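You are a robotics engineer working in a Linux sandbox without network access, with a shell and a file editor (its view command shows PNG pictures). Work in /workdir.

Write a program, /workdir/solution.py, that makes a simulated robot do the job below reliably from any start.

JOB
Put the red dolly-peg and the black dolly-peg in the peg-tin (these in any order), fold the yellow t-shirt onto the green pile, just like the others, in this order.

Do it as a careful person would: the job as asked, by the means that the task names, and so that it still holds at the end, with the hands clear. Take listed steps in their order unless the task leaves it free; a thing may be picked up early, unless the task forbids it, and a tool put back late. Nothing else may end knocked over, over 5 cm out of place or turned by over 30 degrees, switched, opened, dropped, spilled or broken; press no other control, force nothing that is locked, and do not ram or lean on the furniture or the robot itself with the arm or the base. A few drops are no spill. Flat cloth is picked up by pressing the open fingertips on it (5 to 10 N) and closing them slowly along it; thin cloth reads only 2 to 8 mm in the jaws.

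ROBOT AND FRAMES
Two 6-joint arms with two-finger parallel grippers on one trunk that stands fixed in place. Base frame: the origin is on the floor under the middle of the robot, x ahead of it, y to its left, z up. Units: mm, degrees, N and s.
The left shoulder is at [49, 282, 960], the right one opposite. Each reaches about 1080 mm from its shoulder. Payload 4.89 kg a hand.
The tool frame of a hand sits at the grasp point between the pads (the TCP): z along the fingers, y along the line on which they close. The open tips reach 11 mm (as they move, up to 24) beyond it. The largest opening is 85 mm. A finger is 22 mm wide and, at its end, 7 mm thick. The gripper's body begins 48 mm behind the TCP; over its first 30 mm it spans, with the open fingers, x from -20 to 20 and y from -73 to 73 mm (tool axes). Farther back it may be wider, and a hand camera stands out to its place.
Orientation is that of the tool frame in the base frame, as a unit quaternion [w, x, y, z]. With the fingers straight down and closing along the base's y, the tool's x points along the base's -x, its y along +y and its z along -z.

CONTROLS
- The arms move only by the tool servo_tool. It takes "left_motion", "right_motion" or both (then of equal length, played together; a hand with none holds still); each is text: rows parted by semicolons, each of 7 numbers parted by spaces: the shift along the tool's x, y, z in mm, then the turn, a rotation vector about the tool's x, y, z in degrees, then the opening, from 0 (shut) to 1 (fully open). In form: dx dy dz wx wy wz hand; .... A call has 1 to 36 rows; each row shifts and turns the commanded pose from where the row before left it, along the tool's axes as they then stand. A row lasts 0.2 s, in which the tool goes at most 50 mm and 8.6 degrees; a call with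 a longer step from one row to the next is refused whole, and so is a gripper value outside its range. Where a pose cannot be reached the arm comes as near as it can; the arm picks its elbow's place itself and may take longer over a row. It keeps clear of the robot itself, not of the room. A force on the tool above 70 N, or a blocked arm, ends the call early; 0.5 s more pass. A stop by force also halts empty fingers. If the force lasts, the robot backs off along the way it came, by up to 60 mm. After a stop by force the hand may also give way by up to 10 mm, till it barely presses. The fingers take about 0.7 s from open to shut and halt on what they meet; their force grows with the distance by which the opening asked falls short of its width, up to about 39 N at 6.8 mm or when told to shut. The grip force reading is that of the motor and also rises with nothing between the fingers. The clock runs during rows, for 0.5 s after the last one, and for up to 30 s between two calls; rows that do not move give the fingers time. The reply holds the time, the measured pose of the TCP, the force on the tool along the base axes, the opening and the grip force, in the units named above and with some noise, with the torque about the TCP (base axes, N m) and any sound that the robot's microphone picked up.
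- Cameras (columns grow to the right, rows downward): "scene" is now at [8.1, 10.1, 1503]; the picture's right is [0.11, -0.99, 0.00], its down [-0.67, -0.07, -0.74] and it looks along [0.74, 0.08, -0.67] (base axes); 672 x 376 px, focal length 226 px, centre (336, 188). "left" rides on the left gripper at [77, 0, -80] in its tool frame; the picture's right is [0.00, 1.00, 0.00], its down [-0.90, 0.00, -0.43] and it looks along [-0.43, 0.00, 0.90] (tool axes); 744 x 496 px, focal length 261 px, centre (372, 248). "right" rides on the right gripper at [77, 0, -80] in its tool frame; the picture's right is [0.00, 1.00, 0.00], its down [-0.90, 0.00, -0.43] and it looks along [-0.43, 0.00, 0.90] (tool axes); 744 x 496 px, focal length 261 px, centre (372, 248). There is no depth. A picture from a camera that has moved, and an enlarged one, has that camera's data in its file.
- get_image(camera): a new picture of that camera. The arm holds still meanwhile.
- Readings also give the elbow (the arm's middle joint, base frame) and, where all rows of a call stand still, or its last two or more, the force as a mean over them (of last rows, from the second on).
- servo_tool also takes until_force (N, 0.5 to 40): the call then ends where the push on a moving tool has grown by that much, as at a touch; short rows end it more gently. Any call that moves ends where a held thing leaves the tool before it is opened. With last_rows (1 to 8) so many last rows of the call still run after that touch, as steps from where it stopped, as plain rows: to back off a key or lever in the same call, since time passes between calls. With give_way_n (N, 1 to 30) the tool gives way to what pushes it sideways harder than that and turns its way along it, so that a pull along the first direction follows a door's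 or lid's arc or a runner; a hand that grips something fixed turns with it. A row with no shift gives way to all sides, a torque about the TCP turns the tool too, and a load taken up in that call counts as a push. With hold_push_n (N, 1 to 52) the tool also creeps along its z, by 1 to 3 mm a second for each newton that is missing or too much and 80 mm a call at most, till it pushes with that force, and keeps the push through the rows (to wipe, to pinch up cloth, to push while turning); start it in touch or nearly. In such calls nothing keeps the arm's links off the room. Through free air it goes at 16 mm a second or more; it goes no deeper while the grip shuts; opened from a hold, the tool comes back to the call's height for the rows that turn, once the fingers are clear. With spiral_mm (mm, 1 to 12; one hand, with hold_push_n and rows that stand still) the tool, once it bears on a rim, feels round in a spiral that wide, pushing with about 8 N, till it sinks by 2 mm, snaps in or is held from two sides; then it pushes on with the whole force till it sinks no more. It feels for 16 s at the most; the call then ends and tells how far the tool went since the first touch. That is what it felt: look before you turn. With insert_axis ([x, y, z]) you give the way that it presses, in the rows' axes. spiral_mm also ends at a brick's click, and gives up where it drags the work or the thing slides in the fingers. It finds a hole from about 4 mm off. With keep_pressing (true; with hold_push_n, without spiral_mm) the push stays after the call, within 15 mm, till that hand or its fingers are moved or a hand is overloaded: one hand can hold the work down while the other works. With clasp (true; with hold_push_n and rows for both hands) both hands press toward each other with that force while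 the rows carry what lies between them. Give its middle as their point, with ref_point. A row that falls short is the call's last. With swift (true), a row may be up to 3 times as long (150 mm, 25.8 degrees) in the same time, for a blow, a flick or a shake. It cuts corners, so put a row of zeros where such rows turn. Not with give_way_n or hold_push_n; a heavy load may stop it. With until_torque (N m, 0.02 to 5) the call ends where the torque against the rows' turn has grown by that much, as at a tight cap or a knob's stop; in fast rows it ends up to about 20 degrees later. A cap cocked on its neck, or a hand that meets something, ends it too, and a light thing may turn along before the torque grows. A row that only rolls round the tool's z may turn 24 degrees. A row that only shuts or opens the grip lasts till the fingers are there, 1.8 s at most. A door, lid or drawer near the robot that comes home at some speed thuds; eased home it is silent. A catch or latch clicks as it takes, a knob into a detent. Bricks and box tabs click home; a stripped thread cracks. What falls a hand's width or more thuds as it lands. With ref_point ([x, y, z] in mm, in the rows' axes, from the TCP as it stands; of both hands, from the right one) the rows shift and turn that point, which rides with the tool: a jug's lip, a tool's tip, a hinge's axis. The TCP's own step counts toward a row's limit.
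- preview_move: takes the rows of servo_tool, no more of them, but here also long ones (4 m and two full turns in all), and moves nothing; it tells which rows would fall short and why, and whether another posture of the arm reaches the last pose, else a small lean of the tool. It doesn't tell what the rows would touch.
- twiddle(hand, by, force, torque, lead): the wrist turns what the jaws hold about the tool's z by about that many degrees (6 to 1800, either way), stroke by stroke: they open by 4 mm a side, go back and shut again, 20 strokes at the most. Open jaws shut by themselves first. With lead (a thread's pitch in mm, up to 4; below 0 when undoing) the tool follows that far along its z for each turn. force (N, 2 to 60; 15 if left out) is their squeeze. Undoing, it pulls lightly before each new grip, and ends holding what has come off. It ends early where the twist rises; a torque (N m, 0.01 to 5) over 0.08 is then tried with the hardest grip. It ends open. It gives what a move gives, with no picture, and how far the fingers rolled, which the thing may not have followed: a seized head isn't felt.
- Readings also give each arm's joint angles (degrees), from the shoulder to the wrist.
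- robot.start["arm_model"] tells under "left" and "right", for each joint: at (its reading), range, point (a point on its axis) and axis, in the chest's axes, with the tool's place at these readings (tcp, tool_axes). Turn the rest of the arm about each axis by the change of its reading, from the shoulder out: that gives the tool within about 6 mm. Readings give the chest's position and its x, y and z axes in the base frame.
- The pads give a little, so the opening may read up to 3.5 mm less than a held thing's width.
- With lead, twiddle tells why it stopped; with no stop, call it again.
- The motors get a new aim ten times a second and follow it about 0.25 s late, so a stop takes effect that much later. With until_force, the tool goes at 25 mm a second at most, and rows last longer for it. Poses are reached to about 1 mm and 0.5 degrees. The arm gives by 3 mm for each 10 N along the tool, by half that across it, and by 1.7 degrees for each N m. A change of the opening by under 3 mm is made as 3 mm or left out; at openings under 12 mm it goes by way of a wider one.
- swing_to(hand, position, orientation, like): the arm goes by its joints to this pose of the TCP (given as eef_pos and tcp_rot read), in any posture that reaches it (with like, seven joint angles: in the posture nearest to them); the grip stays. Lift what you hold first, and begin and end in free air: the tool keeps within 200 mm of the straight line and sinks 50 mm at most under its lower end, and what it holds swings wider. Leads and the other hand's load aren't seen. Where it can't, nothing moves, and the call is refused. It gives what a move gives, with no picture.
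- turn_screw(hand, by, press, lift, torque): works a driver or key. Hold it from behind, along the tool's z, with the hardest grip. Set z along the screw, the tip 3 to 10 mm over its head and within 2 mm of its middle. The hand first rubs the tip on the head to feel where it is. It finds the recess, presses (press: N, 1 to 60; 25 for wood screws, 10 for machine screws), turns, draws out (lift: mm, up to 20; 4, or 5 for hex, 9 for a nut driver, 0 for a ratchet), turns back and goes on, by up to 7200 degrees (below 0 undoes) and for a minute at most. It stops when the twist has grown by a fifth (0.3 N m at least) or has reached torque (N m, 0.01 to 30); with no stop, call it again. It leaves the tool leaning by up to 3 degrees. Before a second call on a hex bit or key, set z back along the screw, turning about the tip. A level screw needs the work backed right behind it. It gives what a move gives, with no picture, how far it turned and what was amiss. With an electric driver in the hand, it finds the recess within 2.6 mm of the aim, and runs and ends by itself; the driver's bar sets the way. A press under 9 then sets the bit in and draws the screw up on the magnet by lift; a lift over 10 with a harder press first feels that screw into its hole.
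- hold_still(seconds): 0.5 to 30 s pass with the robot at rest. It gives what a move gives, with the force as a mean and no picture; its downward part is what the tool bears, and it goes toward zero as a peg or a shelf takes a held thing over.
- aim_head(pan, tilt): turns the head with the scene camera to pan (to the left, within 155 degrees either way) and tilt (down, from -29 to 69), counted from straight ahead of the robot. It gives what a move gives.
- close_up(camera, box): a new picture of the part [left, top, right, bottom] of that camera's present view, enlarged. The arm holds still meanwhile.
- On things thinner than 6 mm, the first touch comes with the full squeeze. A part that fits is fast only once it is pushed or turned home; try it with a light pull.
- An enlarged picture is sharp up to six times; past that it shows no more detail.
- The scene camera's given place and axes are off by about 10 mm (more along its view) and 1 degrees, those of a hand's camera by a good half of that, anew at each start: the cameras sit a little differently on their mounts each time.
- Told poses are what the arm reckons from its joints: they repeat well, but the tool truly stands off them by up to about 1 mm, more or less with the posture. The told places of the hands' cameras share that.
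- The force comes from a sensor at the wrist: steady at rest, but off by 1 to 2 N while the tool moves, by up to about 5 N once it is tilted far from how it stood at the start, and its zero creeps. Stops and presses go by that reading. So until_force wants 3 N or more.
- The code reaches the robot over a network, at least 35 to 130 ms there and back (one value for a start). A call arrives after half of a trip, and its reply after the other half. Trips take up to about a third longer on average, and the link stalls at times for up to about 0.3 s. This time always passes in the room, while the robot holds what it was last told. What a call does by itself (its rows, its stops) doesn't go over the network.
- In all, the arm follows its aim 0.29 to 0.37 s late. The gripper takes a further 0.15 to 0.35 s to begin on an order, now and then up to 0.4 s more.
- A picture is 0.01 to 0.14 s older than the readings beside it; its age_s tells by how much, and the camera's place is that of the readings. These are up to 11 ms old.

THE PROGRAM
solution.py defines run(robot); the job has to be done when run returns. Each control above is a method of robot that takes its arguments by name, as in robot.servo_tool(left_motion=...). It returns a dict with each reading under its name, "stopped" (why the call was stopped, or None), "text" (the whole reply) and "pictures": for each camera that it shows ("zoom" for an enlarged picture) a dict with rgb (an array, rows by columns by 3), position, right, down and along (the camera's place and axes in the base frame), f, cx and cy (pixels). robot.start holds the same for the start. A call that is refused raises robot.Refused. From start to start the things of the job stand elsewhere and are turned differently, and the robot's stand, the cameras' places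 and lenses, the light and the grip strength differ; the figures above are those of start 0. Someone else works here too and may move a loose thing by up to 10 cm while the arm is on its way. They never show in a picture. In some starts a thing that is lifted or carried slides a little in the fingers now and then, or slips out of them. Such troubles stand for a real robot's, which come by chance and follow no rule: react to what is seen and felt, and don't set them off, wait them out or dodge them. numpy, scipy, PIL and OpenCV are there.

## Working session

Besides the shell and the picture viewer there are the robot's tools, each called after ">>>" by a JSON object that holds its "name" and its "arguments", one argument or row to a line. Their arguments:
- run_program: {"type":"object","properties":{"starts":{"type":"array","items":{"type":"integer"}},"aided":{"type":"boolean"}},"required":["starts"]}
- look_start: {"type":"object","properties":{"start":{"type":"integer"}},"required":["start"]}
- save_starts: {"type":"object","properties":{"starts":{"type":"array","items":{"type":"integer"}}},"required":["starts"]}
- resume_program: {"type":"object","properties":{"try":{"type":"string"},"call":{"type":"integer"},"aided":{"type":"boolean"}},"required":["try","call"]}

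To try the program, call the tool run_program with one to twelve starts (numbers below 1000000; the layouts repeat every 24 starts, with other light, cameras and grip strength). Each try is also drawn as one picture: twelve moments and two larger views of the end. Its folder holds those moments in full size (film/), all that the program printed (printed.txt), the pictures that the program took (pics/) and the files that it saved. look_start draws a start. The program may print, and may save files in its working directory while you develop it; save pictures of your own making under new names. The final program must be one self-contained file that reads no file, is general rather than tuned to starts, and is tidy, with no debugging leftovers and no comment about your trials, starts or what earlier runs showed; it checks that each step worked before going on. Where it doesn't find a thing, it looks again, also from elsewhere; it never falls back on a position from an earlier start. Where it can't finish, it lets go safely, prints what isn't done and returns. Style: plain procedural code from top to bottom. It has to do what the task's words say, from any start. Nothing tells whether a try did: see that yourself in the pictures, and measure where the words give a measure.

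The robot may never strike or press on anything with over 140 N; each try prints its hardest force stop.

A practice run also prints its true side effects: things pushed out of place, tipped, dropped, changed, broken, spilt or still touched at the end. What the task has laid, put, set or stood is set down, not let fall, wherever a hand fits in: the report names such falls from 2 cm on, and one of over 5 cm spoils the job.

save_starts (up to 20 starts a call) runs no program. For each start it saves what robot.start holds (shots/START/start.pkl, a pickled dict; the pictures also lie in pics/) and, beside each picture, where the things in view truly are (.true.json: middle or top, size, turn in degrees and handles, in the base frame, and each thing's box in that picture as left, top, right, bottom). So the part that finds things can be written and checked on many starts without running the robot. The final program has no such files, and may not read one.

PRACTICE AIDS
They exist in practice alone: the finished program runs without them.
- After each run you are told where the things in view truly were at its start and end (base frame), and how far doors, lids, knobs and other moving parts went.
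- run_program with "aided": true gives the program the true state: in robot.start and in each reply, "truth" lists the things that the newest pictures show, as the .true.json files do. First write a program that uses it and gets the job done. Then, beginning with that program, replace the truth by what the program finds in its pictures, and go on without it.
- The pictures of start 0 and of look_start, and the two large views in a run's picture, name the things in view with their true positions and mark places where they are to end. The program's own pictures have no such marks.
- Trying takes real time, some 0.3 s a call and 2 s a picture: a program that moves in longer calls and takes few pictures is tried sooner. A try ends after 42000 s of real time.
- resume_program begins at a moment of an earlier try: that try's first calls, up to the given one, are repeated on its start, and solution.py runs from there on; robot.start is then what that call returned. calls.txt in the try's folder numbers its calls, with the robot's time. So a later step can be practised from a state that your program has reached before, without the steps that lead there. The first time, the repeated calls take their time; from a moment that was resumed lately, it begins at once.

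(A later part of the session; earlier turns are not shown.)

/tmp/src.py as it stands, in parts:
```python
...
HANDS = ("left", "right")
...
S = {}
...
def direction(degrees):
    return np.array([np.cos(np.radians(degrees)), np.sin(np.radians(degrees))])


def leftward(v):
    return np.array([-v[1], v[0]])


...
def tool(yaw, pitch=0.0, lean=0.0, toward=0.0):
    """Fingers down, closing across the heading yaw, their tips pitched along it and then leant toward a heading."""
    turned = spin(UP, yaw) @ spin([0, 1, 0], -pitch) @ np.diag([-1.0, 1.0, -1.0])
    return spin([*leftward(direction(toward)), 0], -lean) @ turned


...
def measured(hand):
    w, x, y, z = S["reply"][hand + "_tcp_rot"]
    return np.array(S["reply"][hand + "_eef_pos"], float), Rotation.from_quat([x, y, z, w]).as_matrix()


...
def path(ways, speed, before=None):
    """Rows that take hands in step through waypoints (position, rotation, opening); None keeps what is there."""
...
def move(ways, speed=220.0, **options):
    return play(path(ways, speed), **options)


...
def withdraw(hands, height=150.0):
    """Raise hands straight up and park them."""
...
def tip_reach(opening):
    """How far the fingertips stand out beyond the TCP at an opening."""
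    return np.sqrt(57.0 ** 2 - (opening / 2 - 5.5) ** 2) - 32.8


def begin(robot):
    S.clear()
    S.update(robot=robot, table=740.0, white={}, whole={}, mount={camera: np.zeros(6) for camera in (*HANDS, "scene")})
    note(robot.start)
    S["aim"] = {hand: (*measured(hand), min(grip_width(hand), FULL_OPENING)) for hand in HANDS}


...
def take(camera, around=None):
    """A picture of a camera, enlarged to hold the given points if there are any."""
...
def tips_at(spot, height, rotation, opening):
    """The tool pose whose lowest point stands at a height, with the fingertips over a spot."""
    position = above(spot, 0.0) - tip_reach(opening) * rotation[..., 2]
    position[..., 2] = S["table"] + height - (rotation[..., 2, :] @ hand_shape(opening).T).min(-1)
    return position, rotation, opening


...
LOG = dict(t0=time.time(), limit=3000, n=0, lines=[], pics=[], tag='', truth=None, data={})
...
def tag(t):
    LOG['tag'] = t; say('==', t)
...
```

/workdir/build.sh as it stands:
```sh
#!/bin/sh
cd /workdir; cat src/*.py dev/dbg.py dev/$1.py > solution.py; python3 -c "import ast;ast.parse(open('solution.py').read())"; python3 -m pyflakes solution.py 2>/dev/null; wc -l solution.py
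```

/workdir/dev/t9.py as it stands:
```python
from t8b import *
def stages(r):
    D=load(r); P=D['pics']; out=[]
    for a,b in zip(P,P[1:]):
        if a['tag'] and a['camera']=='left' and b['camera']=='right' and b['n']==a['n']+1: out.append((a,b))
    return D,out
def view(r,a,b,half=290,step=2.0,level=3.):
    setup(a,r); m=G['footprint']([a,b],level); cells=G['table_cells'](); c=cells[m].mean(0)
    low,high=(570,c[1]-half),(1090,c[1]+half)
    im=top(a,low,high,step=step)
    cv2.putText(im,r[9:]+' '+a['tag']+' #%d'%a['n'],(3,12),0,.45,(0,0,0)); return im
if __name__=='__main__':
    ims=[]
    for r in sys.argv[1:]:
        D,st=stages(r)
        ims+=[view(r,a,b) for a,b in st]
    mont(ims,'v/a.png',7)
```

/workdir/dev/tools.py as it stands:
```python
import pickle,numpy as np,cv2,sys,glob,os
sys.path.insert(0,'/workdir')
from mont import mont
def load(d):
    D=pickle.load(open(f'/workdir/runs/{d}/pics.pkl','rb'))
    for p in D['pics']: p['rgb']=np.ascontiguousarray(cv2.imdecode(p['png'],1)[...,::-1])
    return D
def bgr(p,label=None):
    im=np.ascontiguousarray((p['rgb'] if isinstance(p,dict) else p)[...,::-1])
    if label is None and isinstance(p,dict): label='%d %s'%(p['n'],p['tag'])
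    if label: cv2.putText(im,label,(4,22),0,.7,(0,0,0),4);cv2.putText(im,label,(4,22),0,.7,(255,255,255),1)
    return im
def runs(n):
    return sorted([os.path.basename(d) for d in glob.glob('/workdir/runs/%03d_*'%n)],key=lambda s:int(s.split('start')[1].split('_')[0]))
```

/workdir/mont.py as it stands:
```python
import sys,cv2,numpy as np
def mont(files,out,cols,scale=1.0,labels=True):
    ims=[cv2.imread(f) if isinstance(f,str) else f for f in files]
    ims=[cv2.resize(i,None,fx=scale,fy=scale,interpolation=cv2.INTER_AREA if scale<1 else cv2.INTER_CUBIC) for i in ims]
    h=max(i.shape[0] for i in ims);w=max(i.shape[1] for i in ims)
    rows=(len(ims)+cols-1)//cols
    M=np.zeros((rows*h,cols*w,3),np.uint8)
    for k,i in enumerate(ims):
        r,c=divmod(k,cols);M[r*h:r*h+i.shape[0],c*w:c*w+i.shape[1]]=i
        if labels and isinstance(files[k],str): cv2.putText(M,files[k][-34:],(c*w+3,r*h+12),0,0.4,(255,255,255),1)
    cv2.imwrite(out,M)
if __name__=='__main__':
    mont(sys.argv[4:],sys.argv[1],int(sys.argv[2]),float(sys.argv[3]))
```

```bash
cd /workdir && grep -n "^def " src/c_pegs.py && sed -n '/^def hand_shape/,/^def /p;/^def box_distance/,/^def /p;/^def find_pile/,/^def /p;/^def survey/,/^def /p;/^def table_view/,/^def /p' src/c_pegs.py
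cat > dev/e8.py <<'EOF'
def main(robot):
    begin(robot)
    piles = lambda: [(t['centre'], t['yaw'], t['tilt']) for t in LOG['truth'] if 'folded' in t['name']]
    withdraw(HANDS); take('scene'); print(piles())
    c, yaw, _ = max(piles(), key=lambda p: p[0][2]); c = np.array(c[:2]); turn = yaw + 90; left = leftward(direction(turn))
    R = tool(turn + 90)
    for height in (5.0, 27.0):
        move({'right': [tips_at(c - 130 * left, 120.0, R, 80.0), tips_at(c - 130 * left, height, R, 80.0)]})
        print(move({'right': tips_at(c - 50 * left, height, R, 80.0)}, speed=40.0, until_force=10.0), S['reply']['right_force'], (measured('right')[0][:2] - c) @ left)
        move({'right': [tips_at(c - 130 * left, height, R, 80.0), tips_at(c - 130 * left, 160.0, R, 80.0)]})
        take('right'); take('scene'); print(piles())
    move({'right': [tips_at(c, 100.0, R, 80.0), tips_at(c, 55.0, R, 80.0)]})
    print(move({'right': tips_at(c, 25.0, R, 80.0)}, speed=20.0, until_force=6.0), S['reply']['right_force'], measured('right')[0][2] - tip_reach(80.0))
    withdraw(HANDS); take('scene'); print(piles())
EOF
./build.sh e8
```

```text
8:def table_view():
14:def table_ends(picture):
22:def table_front(pictures, middle):
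29:def on_table(picture):
37:def box_outline(box, level):
45:def find_box(picture, colour):
67:def find_pile(picture):
79:def in_box(box, points, margin=0.0):
85:def bar_scores(image, step, angle):
94:def best_bar(picture, image, low, high, z, allowed):
107:def peg_likeness(picture, colour):
114:def find_peg(picture, colour, near=None):
134:def survey():
163:def hand_view(hand, spot, height, yaw=0.0):
177:def hand_shape(opening):
191:def box_distance(box, points):
198:def tin_clearance(points):
208:def peg_grip(middle, yaw, pitch, offset):
217:def plan_placing(lying, peg=None, grip=None):
262:def look_for_peg(colour):
272:def pick_peg(hand, colour, peg, grip):
296:def holds_peg(hand):
300:def relay_peg(hand, colour, peg):
318:def lay_peg_in_tin(lying, grip):
343:def peg_in_tin(colour):
355:def put_pegs_in_tin():
def table_view():
    """An enlarged scene picture of the table."""
    near, right, left = S.get("edges", (560.0, -800.0, 800.0))
    return take("scene", [above((x, y), 0.0) for x in (near - 20, 1250.0) for y in (right + 100, left)])


def table_ends(picture):
def find_pile(picture):
    """The pile as a box whose heading points to the collars."""
    box = find_box(picture, "green")
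    if box is None:
        return None
    cells = grid(box[:2] - 110, box[:2] + 110, 2.0)
    printed = from_above(picture, colours(picture)["purple"], cells, S["table"] + box[5]) > 0.5
    to_collar = box[:2] - cells[printed].mean(0) if printed.sum() > 30 else np.array([1.0, 0.0])
    box[2] = wrap(box[2] + (0 if direction(box[2]) @ to_collar > 0 else 180))
    return box


def in_box(box, points, margin=0.0):
def survey():
    """Calibrate the cameras, and find the table, the pile and the tin."""
    robot = S["robot"]
    note(robot.aim_head(pan=4.0, tilt=37.0))
    move({hand: parked(hand) for hand in HANDS}, speed=450.0)
    whole = take("scene")
    pictures = [table_view()]
    S["white"]["scene"] = table_colour(pictures[0])
    middle = 0.5 * np.mean(table_ends(whole))
    for x, apart, height, yaw, pitch in ((680, 220, 340, 0, -8), (660, 200, 260, 45, 0), (720, 200, 260, -45, -5),
                                         (660, 170, 170, 0, 10)):
        move({hand: (above((x, middle + apart * SIDE[hand]), height), tool(-SIDE[hand] * yaw, pitch), FULL_OPENING)
              for hand in HANDS}, speed=400.0)
        note(robot.hold_still(seconds=0.5))
        pictures += [take(hand) for hand in HANDS]
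    if calibrate(pictures) < 0.5:
        print("The cameras' calibration is poor.")
    S["edges"] = (table_front(pictures[1:3], middle), *table_ends(whole))
    withdraw(HANDS)
    for attempt in range(3):
        picture = table_view() if attempt == 0 else hand_view("right", (700.0 + 120 * attempt, S["edges"][1] + 330), 380.0)
        for name, box in (("pile", find_pile(picture)), ("tin", find_box(picture, "blue"))):
            if box is not None and name not in S:
                S[name] = box
        if "pile" in S and "tin" in S:
            return
    raise GiveUp("the pile or the tin was not found")


def hand_view(hand, spot, height, yaw=0.0):
def hand_shape(opening):
    """Points on the outside of a gripper, in its tool frame."""
    half = opening / 2
    sections = np.array([(tip_reach(opening), 11, half + 7), (-12, 11, half + 14), (-27, 14, half + 32), (-48, 20, 58),
                         (-66, 20, 69), (-90, 38, 69)])
    levels = np.arange(sections[0, 0], -91, -9.0)
    thick, wide = (np.interp(-levels, -sections[:, 0], sections[:, k]) for k in (1, 2))
    points = [(a * min(t, 20 if abs(b) == 1 else 40), b * w, z) for z, t, w in zip(levels, thick, wide)
              for a in (-1, 1) for b in (-1, -0.5, 0.5, 1)]
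    points += [(x, y, z) for x in (62, 95) for y in (-16, 16) for z in (-68, -110)]
    points += [(-68, y, z) for y in (-22, 22) for z in (-92, -135)]
    return np.array(points, float)


def box_distance(box, points):
def box_distance(box, points):
    """How far points lie outside a box's outline; below zero inside it."""
    ahead = direction(box[2])
    local = np.abs((points[..., :2] - box[:2]) @ np.stack([ahead, leftward(ahead)], 1)) - (box[3:5] / 2 - 12.0)
    return np.linalg.norm(np.maximum(local, 0), axis=-1) + np.minimum(local.max(-1), 0) - 12.0


def tin_clearance(points):
1462 solution.py
```

>>> {"name": "run_program", "arguments": {
  "starts": [1],
  "aided": true
}}

```text
start 1: the program ran to its end; ended at 2 s after 2 calls; force stops 0; side effects: none; picture: runs/010_start1/film.png
truly, at the start (base frame, mm): red dolly-peg middle [721.0, 0.0, 748.0], turned 8.0 degrees; peg tin top [1100.0, -369.0, 744.0], turned -96.0 degrees; black dolly-peg middle [698.0, -199.0, 748.0], turned -150.0 degrees; yellow harvest t-shirt middle [828.0, 282.0, 766.0], its own corners (two of the hem, then the upper outer ends) [[847.0, 281.0, 741.0], [797.0, 325.0, 741.0], [765.0, 353.0, 745.0], [913.0, 232.0, 741.0]], the middle of its top edge [792.0, 391.0, 741.0], 24% lying open; folded harvest t-shirt middle [785.0, -456.0, 771.0], turned -75.0 degrees; folded harvest t-shirt middle [784.0, -447.0, 750.0], turned -77.0 degrees
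truly, at the end (base frame, mm): red dolly-peg middle [721.0, 0.0, 748.0], turned 8.0 degrees; peg tin top [1100.0, -369.0, 744.0], turned -96.0 degrees; black dolly-peg middle [698.0, -199.0, 748.0], turned -150.0 degrees; yellow harvest t-shirt middle [828.0, 282.0, 766.0], its own corners (two of the hem, then the upper outer ends) [[847.0, 281.0, 741.0], [797.0, 325.0, 741.0], [765.0, 353.0, 745.0], [913.0, 232.0, 741.0]], the middle of its top edge [792.0, 391.0, 741.0], 24% lying open
[]
Traceback (most recent call last):
  File "solution.py", line 1442, in run
    main(_wrap_robot(robot))
    ~~~~^^^^^^^^^^^^^^^^^^^^
  File "solution.py", line 1453, in main
    c, yaw, _ = max(piles(), key=lambda p: p[0][2]); c = np.array(c[:2]); turn = yaw + 90; left = leftward(direction(turn))
                ~~~^^^^^^^^^^^^^^^^^^^^^^^^^^^^^^^^
ValueError: max() iterable argument is empty

real 8
```

```bash
cd /workdir && python - <<'EOF'
s=open('dev/e8.py').read()
s=s.replace("withdraw(HANDS); take('scene'); print(piles())\n    c, yaw","print(piles())\n    c, yaw")
s=s.replace("take('right'); take('scene'); print(piles())","take('right'); print(piles())")
s=s.replace("    withdraw(HANDS); take('scene'); print(piles())\n","    move({'right': tips_at(c, 200.0, R, 80.0)}); take('right'); print(piles())\n")
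open('dev/e8.py','w').write(s)
EOF
cat dev/e8.py; ./build.sh e8
```

```text
def main(robot):
    begin(robot)
    piles = lambda: [(t['centre'], t['yaw'], t['tilt']) for t in LOG['truth'] if 'folded' in t['name']]
    print(piles())
    c, yaw, _ = max(piles(), key=lambda p: p[0][2]); c = np.array(c[:2]); turn = yaw + 90; left = leftward(direction(turn))
    R = tool(turn + 90)
    for height in (5.0, 27.0):
        move({'right': [tips_at(c - 130 * left, 120.0, R, 80.0), tips_at(c - 130 * left, height, R, 80.0)]})
        print(move({'right': tips_at(c - 50 * left, height, R, 80.0)}, speed=40.0, until_force=10.0), S['reply']['right_force'], (measured('right')[0][:2] - c) @ left)
        move({'right': [tips_at(c - 130 * left, height, R, 80.0), tips_at(c - 130 * left, 160.0, R, 80.0)]})
        take('right'); print(piles())
    move({'right': [tips_at(c, 100.0, R, 80.0), tips_at(c, 55.0, R, 80.0)]})
    print(move({'right': tips_at(c, 25.0, R, 80.0)}, speed=20.0, until_force=6.0), S['reply']['right_force'], measured('right')[0][2] - tip_reach(80.0))
    move({'right': tips_at(c, 200.0, R, 80.0)}); take('right'); print(piles())
1462 solution.py
```

>>> {"name": "run_program", "arguments": {
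  "starts": [1],
  "aided": true
}}

```text
start 1: the program ran to its end; ended at 25 s after 12 calls; force stops 0; side effects: none; picture: runs/011_start1/film.png
truly, at the start (base frame, mm): red dolly-peg middle [721.0, 0.0, 748.0], turned 8.0 degrees; peg tin top [1100.0, -369.0, 744.0], turned -96.0 degrees; black dolly-peg middle [698.0, -199.0, 748.0], turned -150.0 degrees; yellow harvest t-shirt middle [828.0, 282.0, 766.0], its own corners (two of the hem, then the upper outer ends) [[847.0, 281.0, 741.0], [797.0, 325.0, 741.0], [765.0, 353.0, 745.0], [913.0, 232.0, 741.0]], the middle of its top edge [792.0, 391.0, 741.0], 24% lying open; folded harvest t-shirt middle [785.0, -456.0, 771.0], turned -75.0 degrees; folded harvest t-shirt middle [784.0, -447.0, 750.0], turned -77.0 degrees
truly, at the end (base frame, mm): red dolly-peg middle [721.0, 0.0, 748.0], turned 8.0 degrees; peg tin top [1100.0, -369.0, 744.0], turned -96.0 degrees; black dolly-peg middle [698.0, -199.0, 748.0], turned -150.0 degrees; yellow harvest t-shirt middle [828.0, 282.0, 766.0], its own corners (two of the hem, then the upper outer ends) [[847.0, 281.0, 741.0], [797.0, 325.0, 741.0], [765.0, 353.0, 745.0], [913.0, 232.0, 741.0]], the middle of its top edge [792.0, 391.0, 741.0], 24% lying open; folded harvest t-shirt middle [767.0, -403.0, 771.0], turned -73.0 degrees; folded harvest t-shirt middle [766.0, -404.0, 750.0], turned -74.0 degrees; peg-tin middle [1100.0, -369.0, 760.0], turned -96.0 degrees
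[([785.0, -456.0, 771.0], -75.0, 0), ([784.0, -447.0, 750.0], -77.0, 0)]
None [0.1, -0.1, -0.4] -49.213307395141186
[([767.0, -403.0, 771.0], -73.0, 0), ([766.0, -404.0, 750.0], -74.0, 0)]
None [0.4, -0.1, -0.3] -49.79979792632672
[([767.0, -403.0, 771.0], -73.0, 0), ([766.0, -404.0, 750.0], -74.0, 0)]
stopped in row 7 (right hand): the force on the tool changed by as much as was asked; the commanded pose now lies on the row's line, as far along as the tool got [0.2, 0.1, 0.6] 780.2265496132375
[([767.0, -403.0, 771.0], -73.0, 0), ([766.0, -404.0, 750.0], -74.0, 0)]
real 95
```

```bash
cd /workdir && python dev/t9.py 009_start5 009_start9 && cp v/a.png v/b.png && python dev/t9.py 009_start20 009_start22
```

```text
(no output)
```

View /workdir/v/b.png

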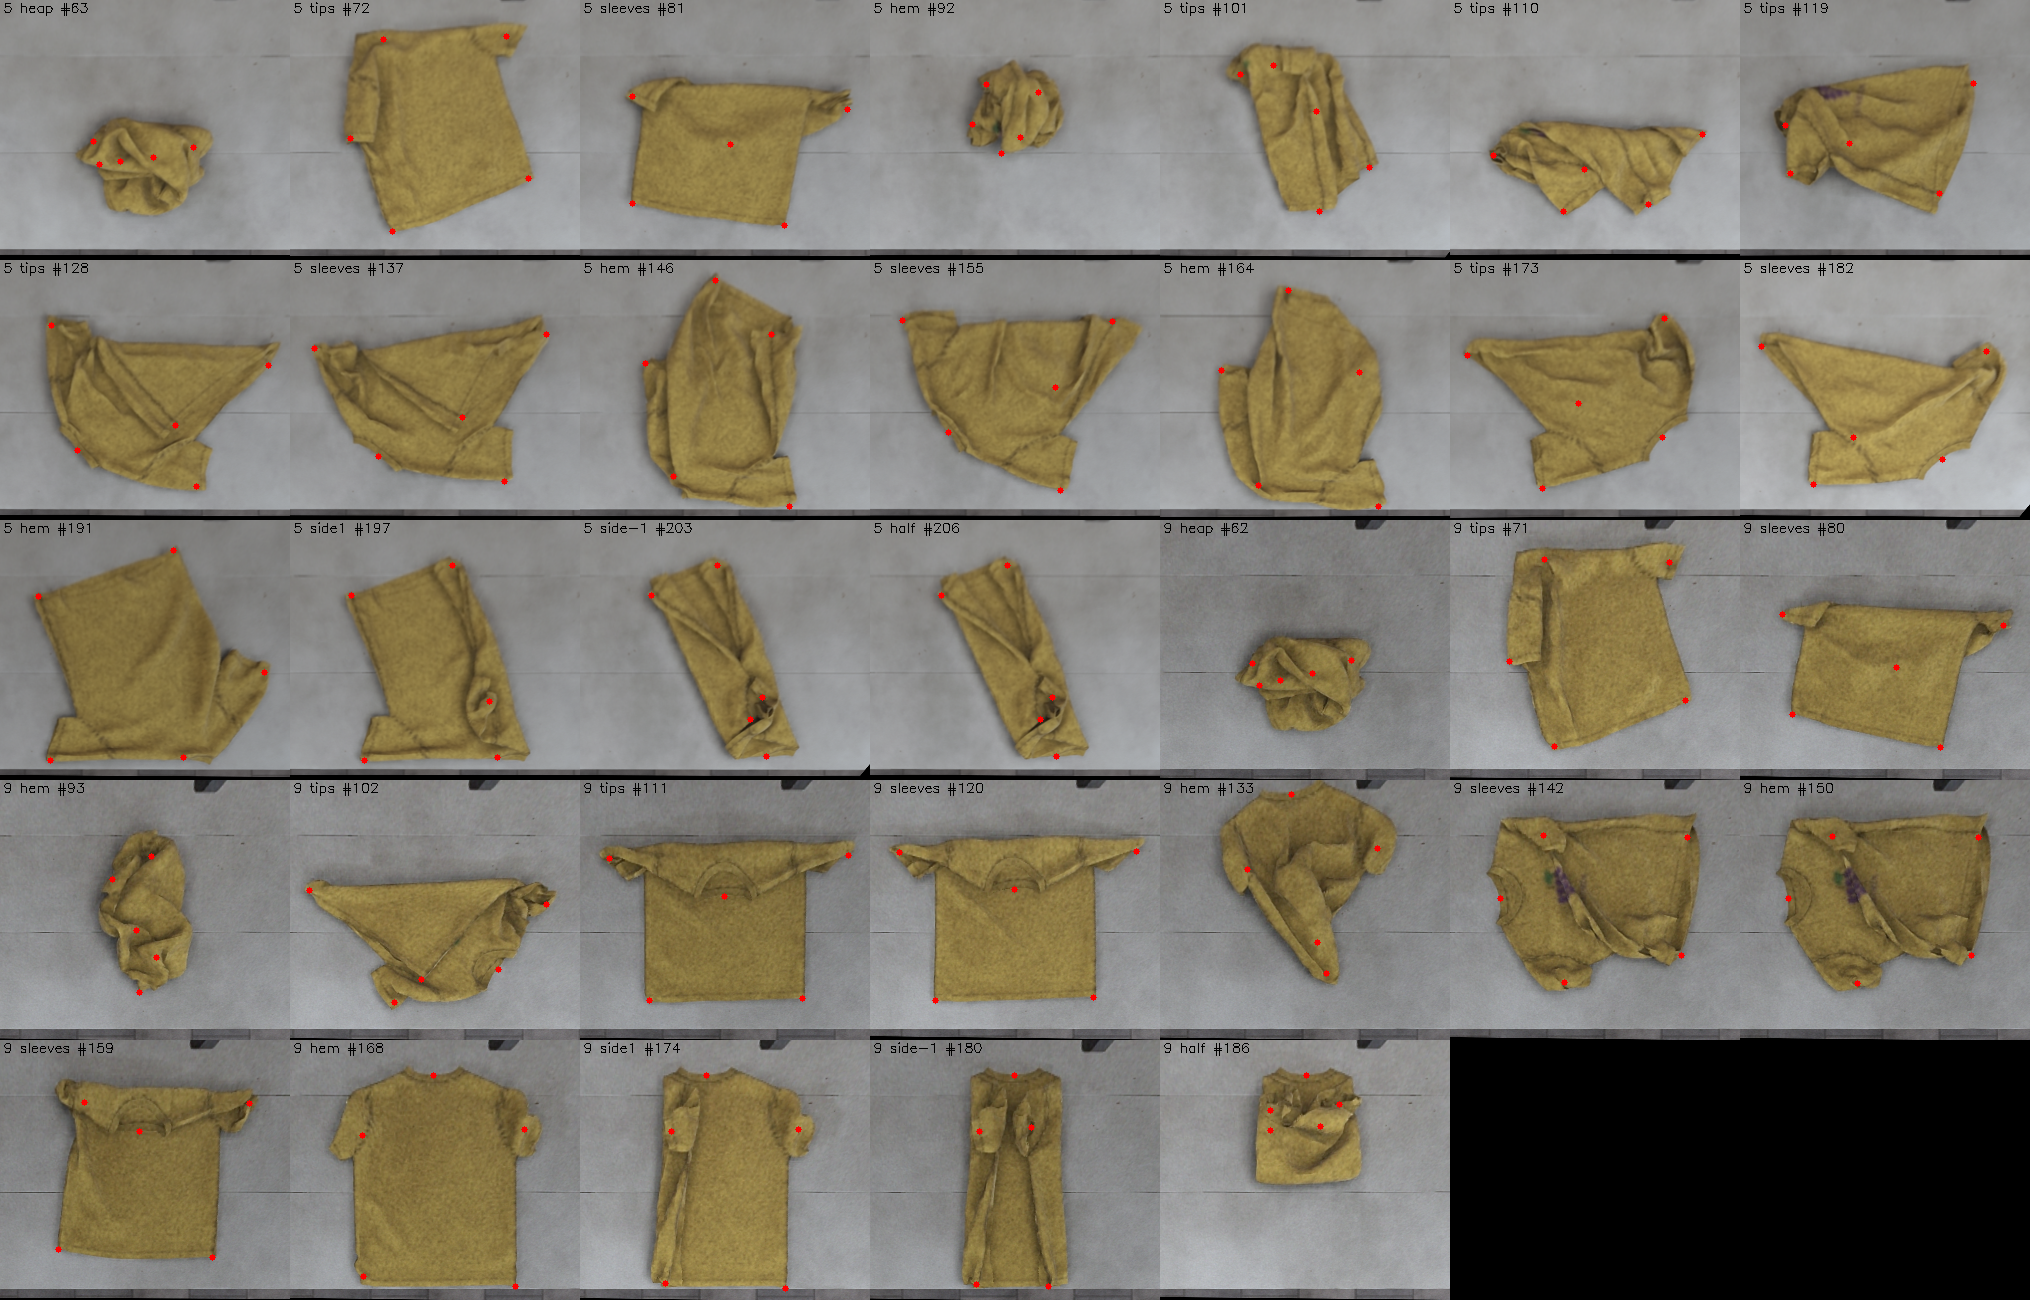

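View /workdir/v/a.png

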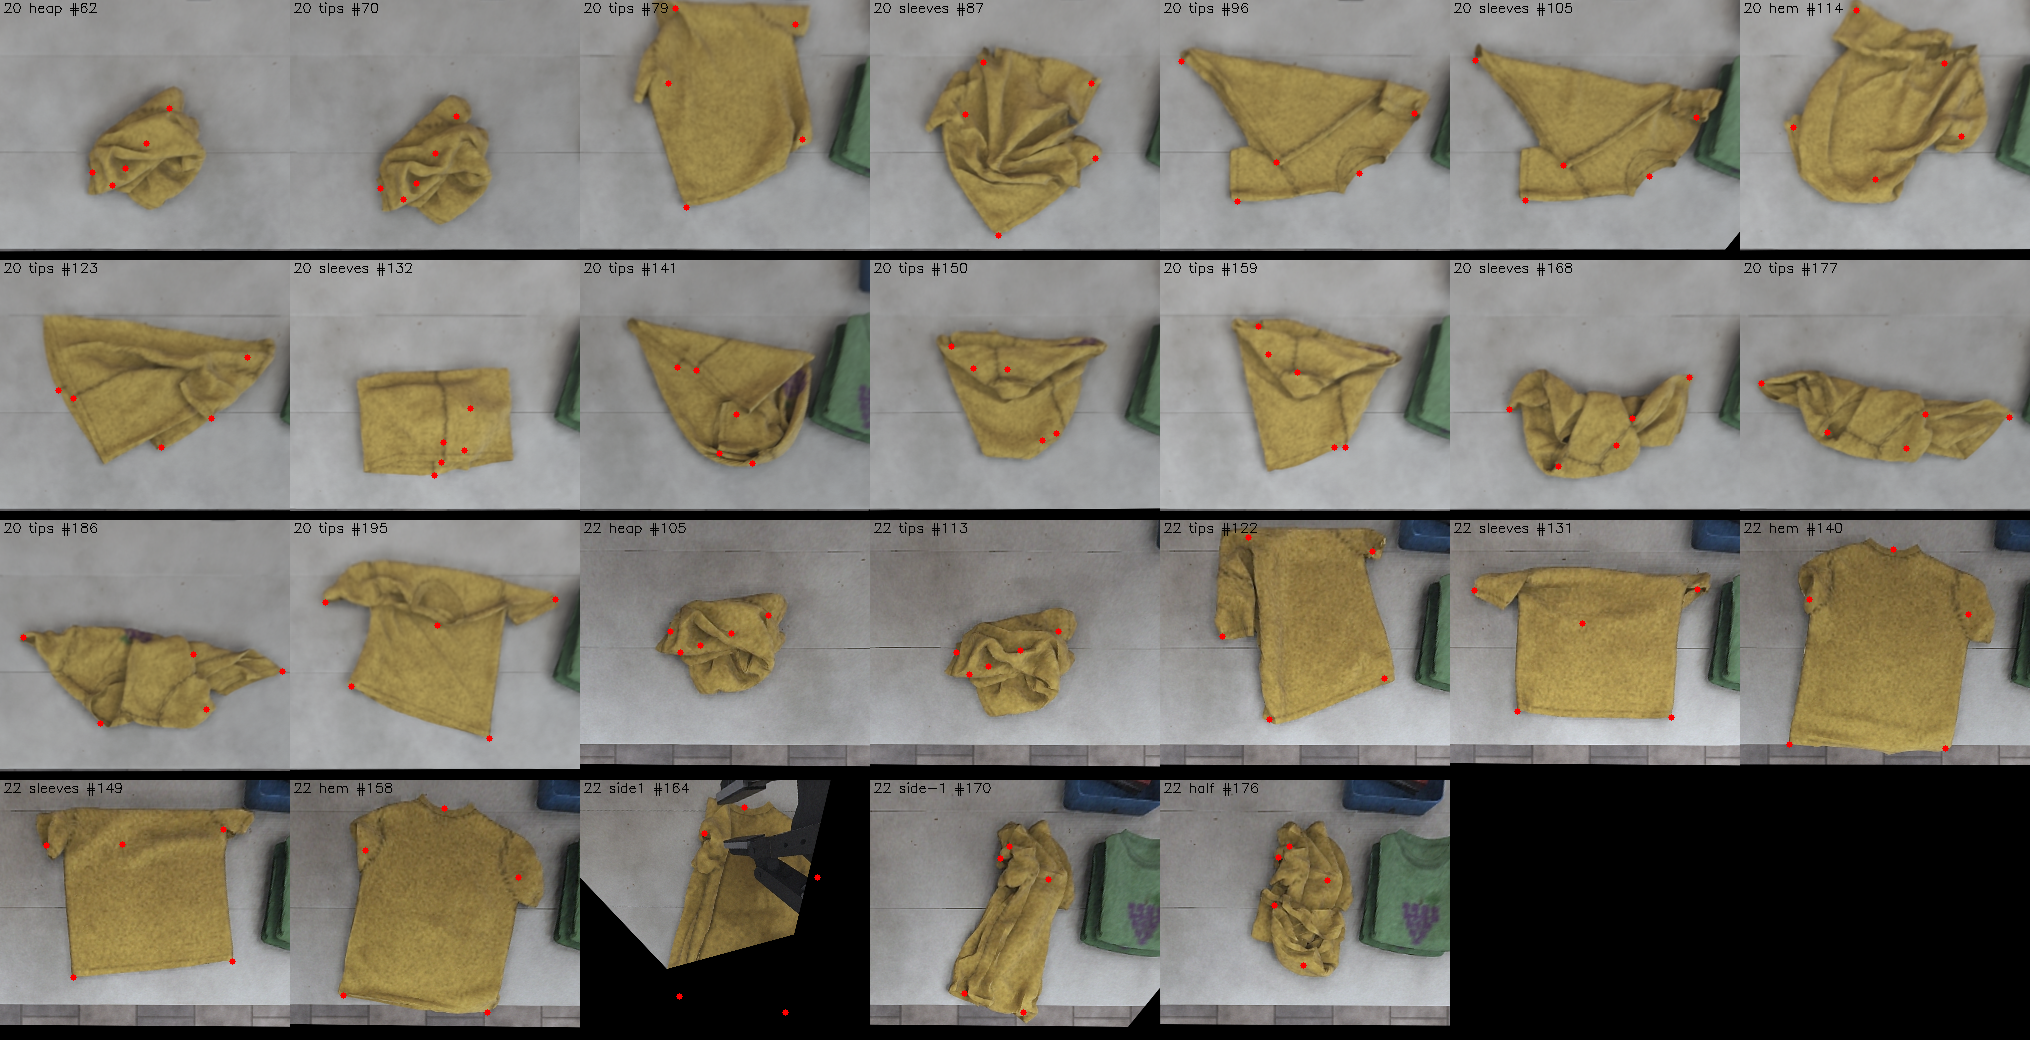

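```bash
cd /workdir && show(){ awk -v a=$2 -v b=$3 '/^#/{n=substr($1,2)+0} n>=a&&n<=b' runs/009_start$1/log.txt | grep -v "get_image\|close_up" | cut -c1-330; echo; }; show 5 82 91; show 9 81 92; show 9 121 132; show 12 102 110; show 22 159 168
```

```text
   fit [762.1, -211.5, 83.8, 0.1, 276.6, 103.8] 7.3 23.9 0
   == hem
   flaw 1.0 cost 137.1 [[698.5, 203.1], [658.9, -63.5]]
#83 t=134.8 real 7 rows 8 {'swift': True} l [698.6, 202.4, 848.2] F[0.2, -0.5, 0.8] w29.7 g0 r [658.1, -63.0, 848.4] F[0.4, 0.2, 1.0] w30.0 g0 
#84 t=139.4 real 90 rows 14  l [699.4, 201.7, 766.4] F[-0.2, 0.1, 5.7] w3.6 g12 r [659.4, -62.9, 766.2] F[-0.1, -0.7, 4.7] w4.5 g6 
#85 t=142.0 real 67 rows 9 {'swift': True} l [719.4, 133.1, 1234.3] F[-0.7, -0.4, -0.2] w3.1 g12 r [719.8, -133.1, 1234.1] F[0.9, 0.5, 0.1] w3.9 g4 
#86 t=143.9 real 34 rows 27 {'until_force': 3.5} l [719.4, 153.1, 1233.4] F[0.3, 0.5, -0.1] w3.1 g11 r [719.4, -152.6, 1234.1] F[0.6, -0.8, 0.7] w0.0 g31 stopped in row 6 (left hand): the force on the tool changed by as much as was asked; the c
#87 t=146.1 real 42 rows 18  l [844.6, 11.0, 1243.5] F[-0.1, -0.4, -1.1] w3.1 g11 r [718.2, -152.7, 1276.8] F[1.0, -0.1, 0.2] w82.0 g0  | right hand out of reach, approached as far as the arm can: row 5 (row 5: joint 3 at its end (1 is at the shoulder); short by 14.0 mm and 0.0 degrees)
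#88 t=147.4 real 29 rows 1  l [844.5, 11.3, 1243.2] F[0.3, -0.6, 0.0] w30.0 g0 r [718.3, -152.5, 1276.7] F[0.9, 0.1, 0.2] w84.8 g0 
#89 t=150.1 real 38 rows 9 {'swift': True} l [539.4, 610.2, 1130.6] F[0.2, -0.5, 0.1] w30.0 g0 r [539.5, -609.9, 1131.0] F[0.5, 0.5, -0.4] w84.8 g0 
#91 t=153.5 real 10 rows 8 {'swift': True} l [730.0, 142.0, 1129.7] F[0.0, -0.2, 0.3] w85.1 g0 r [729.7, -159.6, 1131.0] F[1.5, -0.1, 1.0] w84.8 g0 

   fit [752.6, -227.9, 81.7, 0.2, 271.6, 103.3] 8.2 24.1 0
   == hem
   flaw 1.2 cost 138.8 [[717.8, 188.4], [657.0, -72.1]]
#82 t=133.2 real 7 rows 6 {'swift': True} l [719.1, 190.5, 848.9] F[-0.7, -0.3, 1.1] w23.9 g0 r [657.6, -73.6, 847.9] F[0.5, 0.5, 0.8] w23.7 g0 
#83 t=138.2 real 121 rows 14  l [720.1, 190.6, 766.3] F[0.1, -1.9, 7.6] w3.7 g22 r [658.6, -74.1, 766.4] F[-0.3, 1.3, 8.9] w1.2 g22 
#84 t=140.7 real 67 rows 9 {'swift': True} l [718.8, 132.3, 1234.0] F[-0.1, 0.1, 0.2] w3.2 g22 r [719.9, -131.8, 1233.3] F[-0.1, 0.9, -0.3] w1.2 g22 
#85 t=142.7 real 55 rows 27 {'until_force': 3.5} l [720.0, 155.9, 1232.7] F[-0.4, -3.1, 0.3] w3.2 g22 r [719.5, -154.5, 1233.9] F[0.4, 3.2, 0.1] w1.2 g22 stopped in row 7 (left hand): the force on the tool changed by as much as was asked; the c
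   lay (array([620.,   0.]), np.float64(180.0)) 302.5 375.7 True
#87 t=144.9 real 56 rows 30  l [969.6, 156.8, 1181.6] F[-0.2, -1.2, 0.1] w3.2 g22 r [970.6, -156.7, 1179.6] F[1.0, -0.3, 0.1] w0.0 g18 stopped in row 7 (right hand): the held thing left the tool; the commanded pose is now the | stopped in row 7 (right hand): the held thing left the tool; the commanded pose is now the measured on
#88 t=149.8 real 125 rows 20  l [689.0, 0.5, 778.8] F[-0.6, 0.1, 0.9] w2.8 g22 r [538.8, -609.3, 1129.7] F[0.3, 0.5, 1.0] w85.1 g0 
#89 t=151.3 real 40 rows 1  l [689.2, 0.5, 778.9] F[-0.8, 0.0, 0.2] w29.9 g0 r [539.3, -609.0, 1129.7] F[0.5, 0.5, 0.8] w85.1 g0 
#90 t=154.0 real 31 rows 10 {'swift': True} l [538.7, 609.4, 1131.2] F[-1.3, -0.1, 0.4] w29.9 g0 r [539.1, -609.3, 1129.7] F[0.3, 0.6, 0.2] w85.1 g0 
#92 t=156.6 real 7 rows 8 {'swift': True} l [729.8, 146.5, 1130.0] F[0.5, -0.4, -0.3] w84.9 g0 r [729.6, -152.2, 1130.0] F[0.5, -0.1, 0.4] w85.1 g0 

   fit [798.7, 287.1, 272.8, -0.0, 317.5, 104.5] 7.2 18.0 0
   == hem
   flaw 0.5 cost 134.6 [[667.5, 162.5], [675.0, -115.3]]
#122 t=222.2 real 8 rows 6 {'swift': True} l [668.9, 164.7, 848.1] F[0.1, -0.6, 0.8] w24.4 g0 r [673.1, -115.3, 848.9] F[0.1, 0.4, 0.5] w24.4 g0 
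#123 t=227.5 real 142 rows 14  l [670.6, 164.5, 766.6] F[-0.1, 0.3, 6.9] w2.8 g4 r [673.6, -114.2, 766.6] F[-0.3, 0.3, 4.8] w1.6 g22 
#124 t=230.2 real 55 rows 9 {'swift': True} l [719.6, 137.4, 1233.9] F[-0.2, -0.7, 0.1] w2.3 g4 r [719.5, -136.7, 1233.7] F[0.1, 0.4, -0.3] w1.2 g22 
#125 t=232.1 real 30 rows 26 {'until_force': 3.5} l [720.0, 159.6, 1233.4] F[-0.5, -2.4, 0.2] w2.8 g4 r [719.5, -158.9, 1233.5] F[-0.4, 2.4, 0.4] w1.2 g22 stopped in row 7 (left hand): the force on the tool changed by as much as was asked; the c
   lay (array([620.,   0.]), np.float64(180.0)) 310.4 397.6 True
#127 t=236.1 real 60 rows 31  l [819.6, 155.8, 961.7] F[-0.5, 0.1, 0.6] w2.3 g4 r [819.8, -156.9, 961.4] F[0.6, 0.6, 0.5] w0.0 g18 stopped in row 16 (right hand): the held thing left the tool; the commanded pose is now th | stopped in row 16 (right hand): the held thing left the tool; the commanded pose is now the measured one
#128 t=240.3 real 68 rows 17  l [689.8, 0.5, 778.5] F[-0.2, 0.2, 0.7] w2.3 g3 r [539.6, -610.4, 1130.0] F[0.4, -0.2, 0.3] w85.1 g0 
#129 t=241.6 real 23 rows 1  l [689.8, 0.7, 778.5] F[-0.5, -0.2, 0.4] w30.4 g0 r [539.9, -609.8, 1130.3] F[0.7, 0.6, 0.5] w85.1 g0 
#130 t=245.2 real 21 rows 10 {'swift': True} l [540.6, 610.0, 1129.3] F[-0.6, -0.4, 0.0] w30.4 g0 r [539.8, -610.0, 1130.2] F[0.2, 0.3, 0.4] w85.1 g0 
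#132 t=248.6 real 7 rows 8 {'swift': True} l [729.7, 188.0, 1130.7] F[-0.3, -0.3, -0.3] w84.9 g0 r [729.9, -112.3, 1130.1] F[1.1, 0.0, 0.3] w85.1 g0 

   fit [793.6, -261.8, 88.4, 0.0, 284.8, 103.5] 7.6 21.6 0
   == hem
   flaw 2.1 cost 136.3 [[683.3, 136.3], [674.9, -133.2]]
#103 t=170.1 real 7 rows 6 {'swift': True} l [683.7, 138.5, 846.5] F[-0.3, 0.7, -0.2] w24.5 g0 r [674.6, -137.3, 848.5] F[0.7, -0.2, 0.1] w23.6 g0 
#104 t=174.5 real 98 rows 14  l [683.7, 138.8, 766.1] F[0.1, -0.7, 10.0] w3.2 g8 r [675.1, -138.3, 766.4] F[-0.7, 1.1, 6.4] w2.0 g4 
#105 t=175.9 real 34 rows 9 {'swift': True} l [694.8, 139.4, 939.8] F[-0.1, 0.7, -1.1] w2.9 g7 r [688.8, -132.6, 942.0] F[0.9, -0.1, 0.2] w0.0 g28 stopped in row 4 (right hand): the held thing left the tool; the commanded pose is now the | stopped in row 4 (right hand): the held thing left the tool; the commanded pose is now the
#106 t=180.2 real 103 rows 18  l [690.0, 9.5, 778.9] F[0.6, 0.7, 0.2] w2.3 g5 r [539.5, -610.5, 1130.5] F[0.6, -0.1, 0.2] w85.1 g0 
#107 t=181.6 real 37 rows 1  l [690.1, 9.4, 779.0] F[0.2, 0.6, -0.1] w29.5 g0 r [540.0, -610.0, 1130.2] F[0.3, -0.2, 0.0] w85.1 g0 
#108 t=184.3 real 33 rows 10 {'swift': True} l [538.9, 609.8, 1129.4] F[0.3, 0.2, -0.2] w29.5 g0 r [540.1, -609.5, 1130.0] F[0.5, -0.6, -0.3] w85.1 g0 
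#110 t=187.6 real 9 rows 8 {'swift': True} l [729.4, 147.8, 1130.6] F[-0.1, 0.2, -0.4] w85.1 g0 r [729.4, -152.7, 1130.4] F[1.3, 0.0, 0.9] w85.1 g0 

   fit [608.4, 134.3, 352.1, 0.0, 311.7, 26.3] 2.6 9.0 0
   == side1
   side 1 212.6 {'right': ([674.0, 266.0], 82, 0), 'left': ([972.0, 238.0], -73, 0)}
#160 t=302.4 real 8 rows 7 {'swift': True} l [970.8, 243.0, 849.1] F[-0.8, 0.4, 2.2] w23.6 g0 r [673.1, 261.7, 848.5] F[-0.5, -0.1, 1.0] w23.9 g0 
#161 t=306.7 real 140 rows 14  l [970.8, 243.7, 769.5] F[-0.9, 0.3, 10.1] w3.6 g41 r [673.2, 261.6, 767.0] F[-1.1, 0.7, 5.7] w2.3 g9 
#162 t=310.3 real 140 rows 12  l [921.4, 80.8, 840.5] F[2.2, 0.9, 0.7] w28.1 g0 r [649.1, 109.1, 841.5] F[-0.7, -1.8, 2.4] w28.1 g0 
#163 t=312.4 real 7 rows 9 {'swift': True} l [907.0, 97.6, 872.1] F[1.4, 0.1, 0.5] w28.1 g0 r [666.2, 87.9, 881.3] F[-1.9, -1.7, 2.7] w28.4 g0  | left hand out of reach, approached as far as the arm can: row 2 (row 2: the arm would meet the other arm; short by 71.0 mm and 0.0 degrees) | right hand out of reach, approached as far
   True [[-53.7, -53.1, -130.8, -47.1, -27.3], [116.6, 102.4, 90.9, 81.9, 80.1]]
   == side-1
   side -1 188.8 {'right': ([648.0, 92.0], 82, 0), 'left': ([916.0, 76.0], 87, 0)}
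#166 t=316.2 real 8 rows 12 {'swift': True} l [916.3, 80.0, 851.1] F[-0.5, 0.0, 1.1] w24.8 g0 r [648.1, 92.4, 848.7] F[-1.0, 0.5, -0.2] w25.2 g0 
#167 t=320.7 real 71 rows 14  l [916.1, 80.4, 767.9] F[-0.8, 0.1, 5.5] w3.6 g10 r [647.9, 92.4, 766.9] F[-2.0, 1.0, 6.5] w4.0 g5 
#168 t=324.6 real 69 rows 13  l [864.8, -87.4, 850.3] F[0.6, 0.3, 0.0] w27.5 g0 r [619.5, -84.8, 835.1] F[-1.6, -1.5, 2.8] w28.1 g0 
```

```bash
cd /workdir && cat > dev/pinches.py <<'EOF'
import re,sys,glob
sys.path.insert(0,'dev')
from tools import runs
for n in map(int,sys.argv[1:]):
  for r in runs(n):
    L=open(f'runs/{r}/log.txt').read().split('\n'); tag=''; state={'l':None,'r':None}; out=[]
    for l in L:
        if l.startswith('   =='): tag=l.split()[1]
        if not tag or not l.startswith('#'): continue
        for h,z,fz,w,g in re.findall(r' ([lr]) \[[^\]]*, ([\d.]+)\] F\[[^\]]*, ([-\d.]+)\] w([\d.]+) g(\d+)',l):
            w=float(w)
            if w<20 and int(g)>0:
                if state[h] is None: state[h]=[f'{tag[:4]}.{h} F{float(fz):.0f}']
                state[h].append(f'{w}/{g}')
            elif state[h]:
                s=state[h]; out.append(' '.join(s[:2]+s[2:][-1:])+(' SLIP' if s[-1].startswith('0.0') else '')); state[h]=None
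    print(r,' | '.join(out))
EOF
python dev/pinches.py 8 9
```

```text
008_start0 drag.l F26 6.4/16 | hold.l F9 3.9/13 3.9/13 | hold.r F9 3.9/11 3.9/9 | hold.l F5 3.9/12 3.9/12 | hold.r F5 4.5/39 4.5/39
008_start1 drag.l F23 6.3/18 | hold.l F5 4.3/5 4.0/4 | hold.r F11 5.0/26 4.3/26 | hold.l F6 3.6/5 3.3/4 | hold.r F12 7.3/7 3.6/26
008_start3 drag.l F7 6.7/9 | hold.l F8 7.2/6 4.3/21 | hold.r F4 5.3/21 5.3/21 | hold.l F6 4.3/21 4.1/21 | hold.r F7 7.2/9 6.0/7 | hold.l F9 3.1/21 3.1/20 | hold.r F7 4.1/21 4.1/21
008_start5 hold.l F8 4.8/10 4.5/10 | hold.r F7 7.3/13 6.7/11 | hold.l F8 3.9/4 2.5/39 | hold.r F4 4.5/39 3.9/39
008_start12 drag.l F18 7.9/8 | hold.l F7 4.3/11 4.0/11 | hold.r F10 5.9/12 4.3/34 | hold.l F3 2.3/6 2.3/6 | hold.r F5 4.3/10 4.0/9 | hold.l F3 3.6/8 3.6/8 | hold.r F8 4.3/34 4.3/34 | hold.l F8 4.9/11 4.3/9 | hold.r F6 5.2/4 3.6/34
008_start13 hold.l F5 3.7/35 3.7/35 | hold.r F6 5.2/8 4.8/6 | hold.l F6 4.1/12 4.1/12 | hold.r F4 3.7/35 3.7/35 | hold.l F11 4.1/12 3.3/10 | hold.r F4 4.1/34 3.7/35 | hold.l F6 4.1/35 4.1/35 | hold.r F7 4.1/12 4.1/12
008_start19 drag.l F7 4.8/3 | hold.l F10 5.5/7 4.8/5 | hold.r F4 4.4/6 4.1/6 | hold.l F9 4.1/5 2.2/32 | hold.r F5 4.4/3 3.0/32
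008_start20 drag.l F29 6.5/23 | hold.l F9 5.1/4 4.9/3 | hold.r F7 6.5/10 5.9/8 | hold.l F9 3.5/4 1.9/30 | hold.r F6 4.9/4 2.7/30
009_start0 tips.l F22 6.4/12 | tips.l F6 3.9/11 3.9/10 | tips.r F8 3.9/8 2.8/4 | slee.l F6 4.8/39 4.8/39 | slee.r F4 3.6/11 3.6/11 | hem.l F7 3.6/10 3.6/10 | hem.r F8 4.5/5 2.8/39 | side.l F9 3.6/38 | side.r F10 4.8/9 | side.l F4 3.6/39 | side.r F8 4.5/39 | half.l F1 3.9/14 | half.r F6 3.6/39 | tran.r F10 6.4/12 3.9/39
009_start1 tips.l F20 5.0/26 | tips.l F6 5.0/5 4.3/4 | tips.r F8 6.3/10 4.3/26 | slee.l F9 6.9/9 4.0/26 | slee.r F4 6.3/10 5.9/9 | hem.l F6 4.3/5 4.3/5 | hem.r F8 3.6/3 2.0/26 | side.l F6 4.3/26 | side.r F7 4.3/4 | side.l F8 5.3/5 | side.r F7 5.3/5 | half.l F7 2.0/26 | half.r F8 5.9/10 | tran.r F5 6.3/10 4.0/25
009_start5 tips.l F6 4.5/8 3.9/7 | tips.r F4 4.8/6 4.5/4 | slee.l F9 5.9/12 4.8/39 | slee.r F7 4.5/8 3.6/5 | hem.r F5 4.5/6 0.0/31 SLIP | hem.l F6 3.6/12 3.1/11 | tips.l F10 7.6/20 6.4/16 | tips.r F13 4.5/6 2.5/38 | tips.l F9 5.3/6 2.0/39 | tips.r F4 3.6/6 3.6/6 | tips.l F11 5.3/4 2.8/38 | tips.r F4 5.3/5 3.1/39 | tips.l F8 4.8/8 3.9/7 | tips.r F3 2.8/39 2.5/39 | slee.l F4 4.5/8 4.5/7 | slee.r F3 4.8/5 3.1/39 | hem.l F6 3.1/4 1.7/38 | hem.r F6 4.8/5 3.1/39 | slee.l F5 3.6/6 2.5/38 | slee.r F5 4.5/7 3.9/6 | hem.l F8 3.6/4 2.5/38 | hem.r F5 3.9/8 3.9/7 | tips.l F5 2.8/38 2.8/38 | tips.r F2 4.5/7 3.9/5 | slee.l F4 3.6/6 3.6/5 | slee.r F3 3.6/4 3.9/4 | hem.l F4 3.1/39 3.1/39 | hem.r F6 2.5/39 2.0/39 | side.l F4 2.8/39 | side.r F4 3.9/7 | side.l F6 4.8/4 | side.r F4 3.9/4
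009_start9 tips.l F6 3.9/22 3.9/22 | tips.r F8 3.9/7 3.9/6 | slee.l F8 5.3/22 4.4/22 | slee.r F7 4.4/22 3.9/22 | hem.r F9 1.2/22 0.0/18 SLIP | hem.l F8 3.7/22 2.8/22 | tips.l F6 3.9/21 3.7/22 | tips.r F7 7.1/11 6.0/9 | tips.l F10 4.4/6 3.2/3 | tips.r F3 3.9/8 3.9/8 | slee.l F8 3.7/21 3.7/22 | slee.r F3 3.9/22 3.9/22 | hem.r F5 1.6/22 0.0/18 SLIP | hem.l F7 2.8/4 2.3/3 | slee.l F8 6.9/15 6.4/14 | slee.r F6 4.4/7 3.2/5 | hem.l F4 0.0/19 SLIP | hem.r F13 3.2/10 | slee.l F8 4.4/22 3.9/21 | slee.r F14 3.9/22 3.9/21 | hem.l F7 4.8/2 2.8/22 | hem.r F5 2.1/22 2.1/22 | side.l F8 5.3/4 | side.r F6 2.8/6 | side.l F7 4.4/3 | side.r F9 6.0/6 | half.l F6 3.7/5 | half.r F8 3.2/3 | tran.r F5 3.9/22 3.9/21
009_start12 tips.l F18 6.5/13 | tips.l F6 4.0/12 4.0/12 | tips.r F9 5.9/10 4.3/33 | slee.l F4 4.3/34 4.0/34 | slee.r F7 5.2/33 5.2/34 | hem.r F6 2.0/4 0.0/28 SLIP | hem.l F10 3.2/8 2.3/5 | tips.l F5 7.6/20 7.2/19 | tips.r F5 4.9/34 4.9/34 | slee.l F4 6.5/16 6.5/16 | slee.r F4 5.2/9 4.9/8 | hem.l F4 4.9/7 4.9/7 | hem.r F6 2.0/34 2.0/34 | side.l F7 4.9/4 | side.r F10 2.3/34 | side.l F6 2.3/12 | side.r F9 4.0/34 | half.l F5 4.0/4 | half.r F9 3.6/4 | tran.r F10 4.0/34 3.6/33
009_start13 tips.l F4 3.7/34 3.7/35 | tips.r F8 4.1/35 4.1/34 | slee.l F7 4.4/35 4.4/34 | slee.r F7 6.3/14 6.3/12 | hem.l F5 3.0/4 3.3/4 | hem.r F8 3.3/15 3.3/14 | side.l F6 4.8/6 | side.r F6 3.0/7 | side.l F8 4.1/7 | side.r F4 4.1/35 | half.l F2 4.4/12 | half.r F9 3.7/12 | tran.r F5 4.4/8 4.4/7
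009_start20 tips.l F22 7.3/26 | tips.l F7 4.1/8 3.5/7 | tips.r F7 5.1/30 4.3/30 | slee.l F3 2.4/8 | tips.l F7 3.5/6 2.7/3 | tips.r F6 3.5/10 3.2/9 | slee.l F4 4.1/9 4.1/8 | slee.r F8 7.3/10 6.5/9 | hem.l F7 1.9/30 1.9/30 | hem.r F6 4.1/3 1.9/30 | tips.l F5 2.4/6 2.4/6 | tips.r F6 4.1/9 3.5/8 | slee.l F7 4.3/9 4.1/7 | slee.r F6 2.7/8 2.4/6 | tips.l F5 3.5/10 3.5/11 | tips.r F5 4.3/10 4.1/8 | tips.l F6 3.5/30 3.2/30 | tips.r F5 4.3/30 4.1/30 | tips.l F8 3.5/12 3.2/10 | tips.r F5 5.1/18 5.1/19 | slee.l F9 3.5/30 3.2/30 | slee.r F5 4.9/8 2.7/3 | tips.l F8 3.5/30 3.5/29 | tips.r F1 2.7/8 2.7/8 | tips.l F6 4.3/5 4.1/4 | tips.r F4 4.1/6 4.1/6 | tips.l F9 5.9/10 4.1/30 | tips.r F8 4.1/7 3.5/6 | slee.l F6 4.1/5 0.0/24 SLIP
009_start22 tips.l F19 6.5/15 | tips.l F7 4.3/10 4.3/10 | tips.r F8 4.0/7 4.0/6 | slee.l F8 5.9/8 5.2/6 | slee.r F5 4.9/9 4.3/7 | hem.l F8 3.6/8 3.6/8 | hem.r F5 2.0/40 2.0/41 | slee.l F6 4.9/6 4.9/5 | slee.r F6 4.3/41 4.3/41 | hem.l F8 2.0/6 2.0/6 | hem.r F4 2.0/40 2.0/41 | side.l F10 3.6/41 | side.r F6 2.3/9 | side.l F6 3.6/10 | side.r F6 4.0/5 | half.l F4 4.3/12 | half.r F9 1.6/41 | tran.r F2 4.3/5 4.0/5
```

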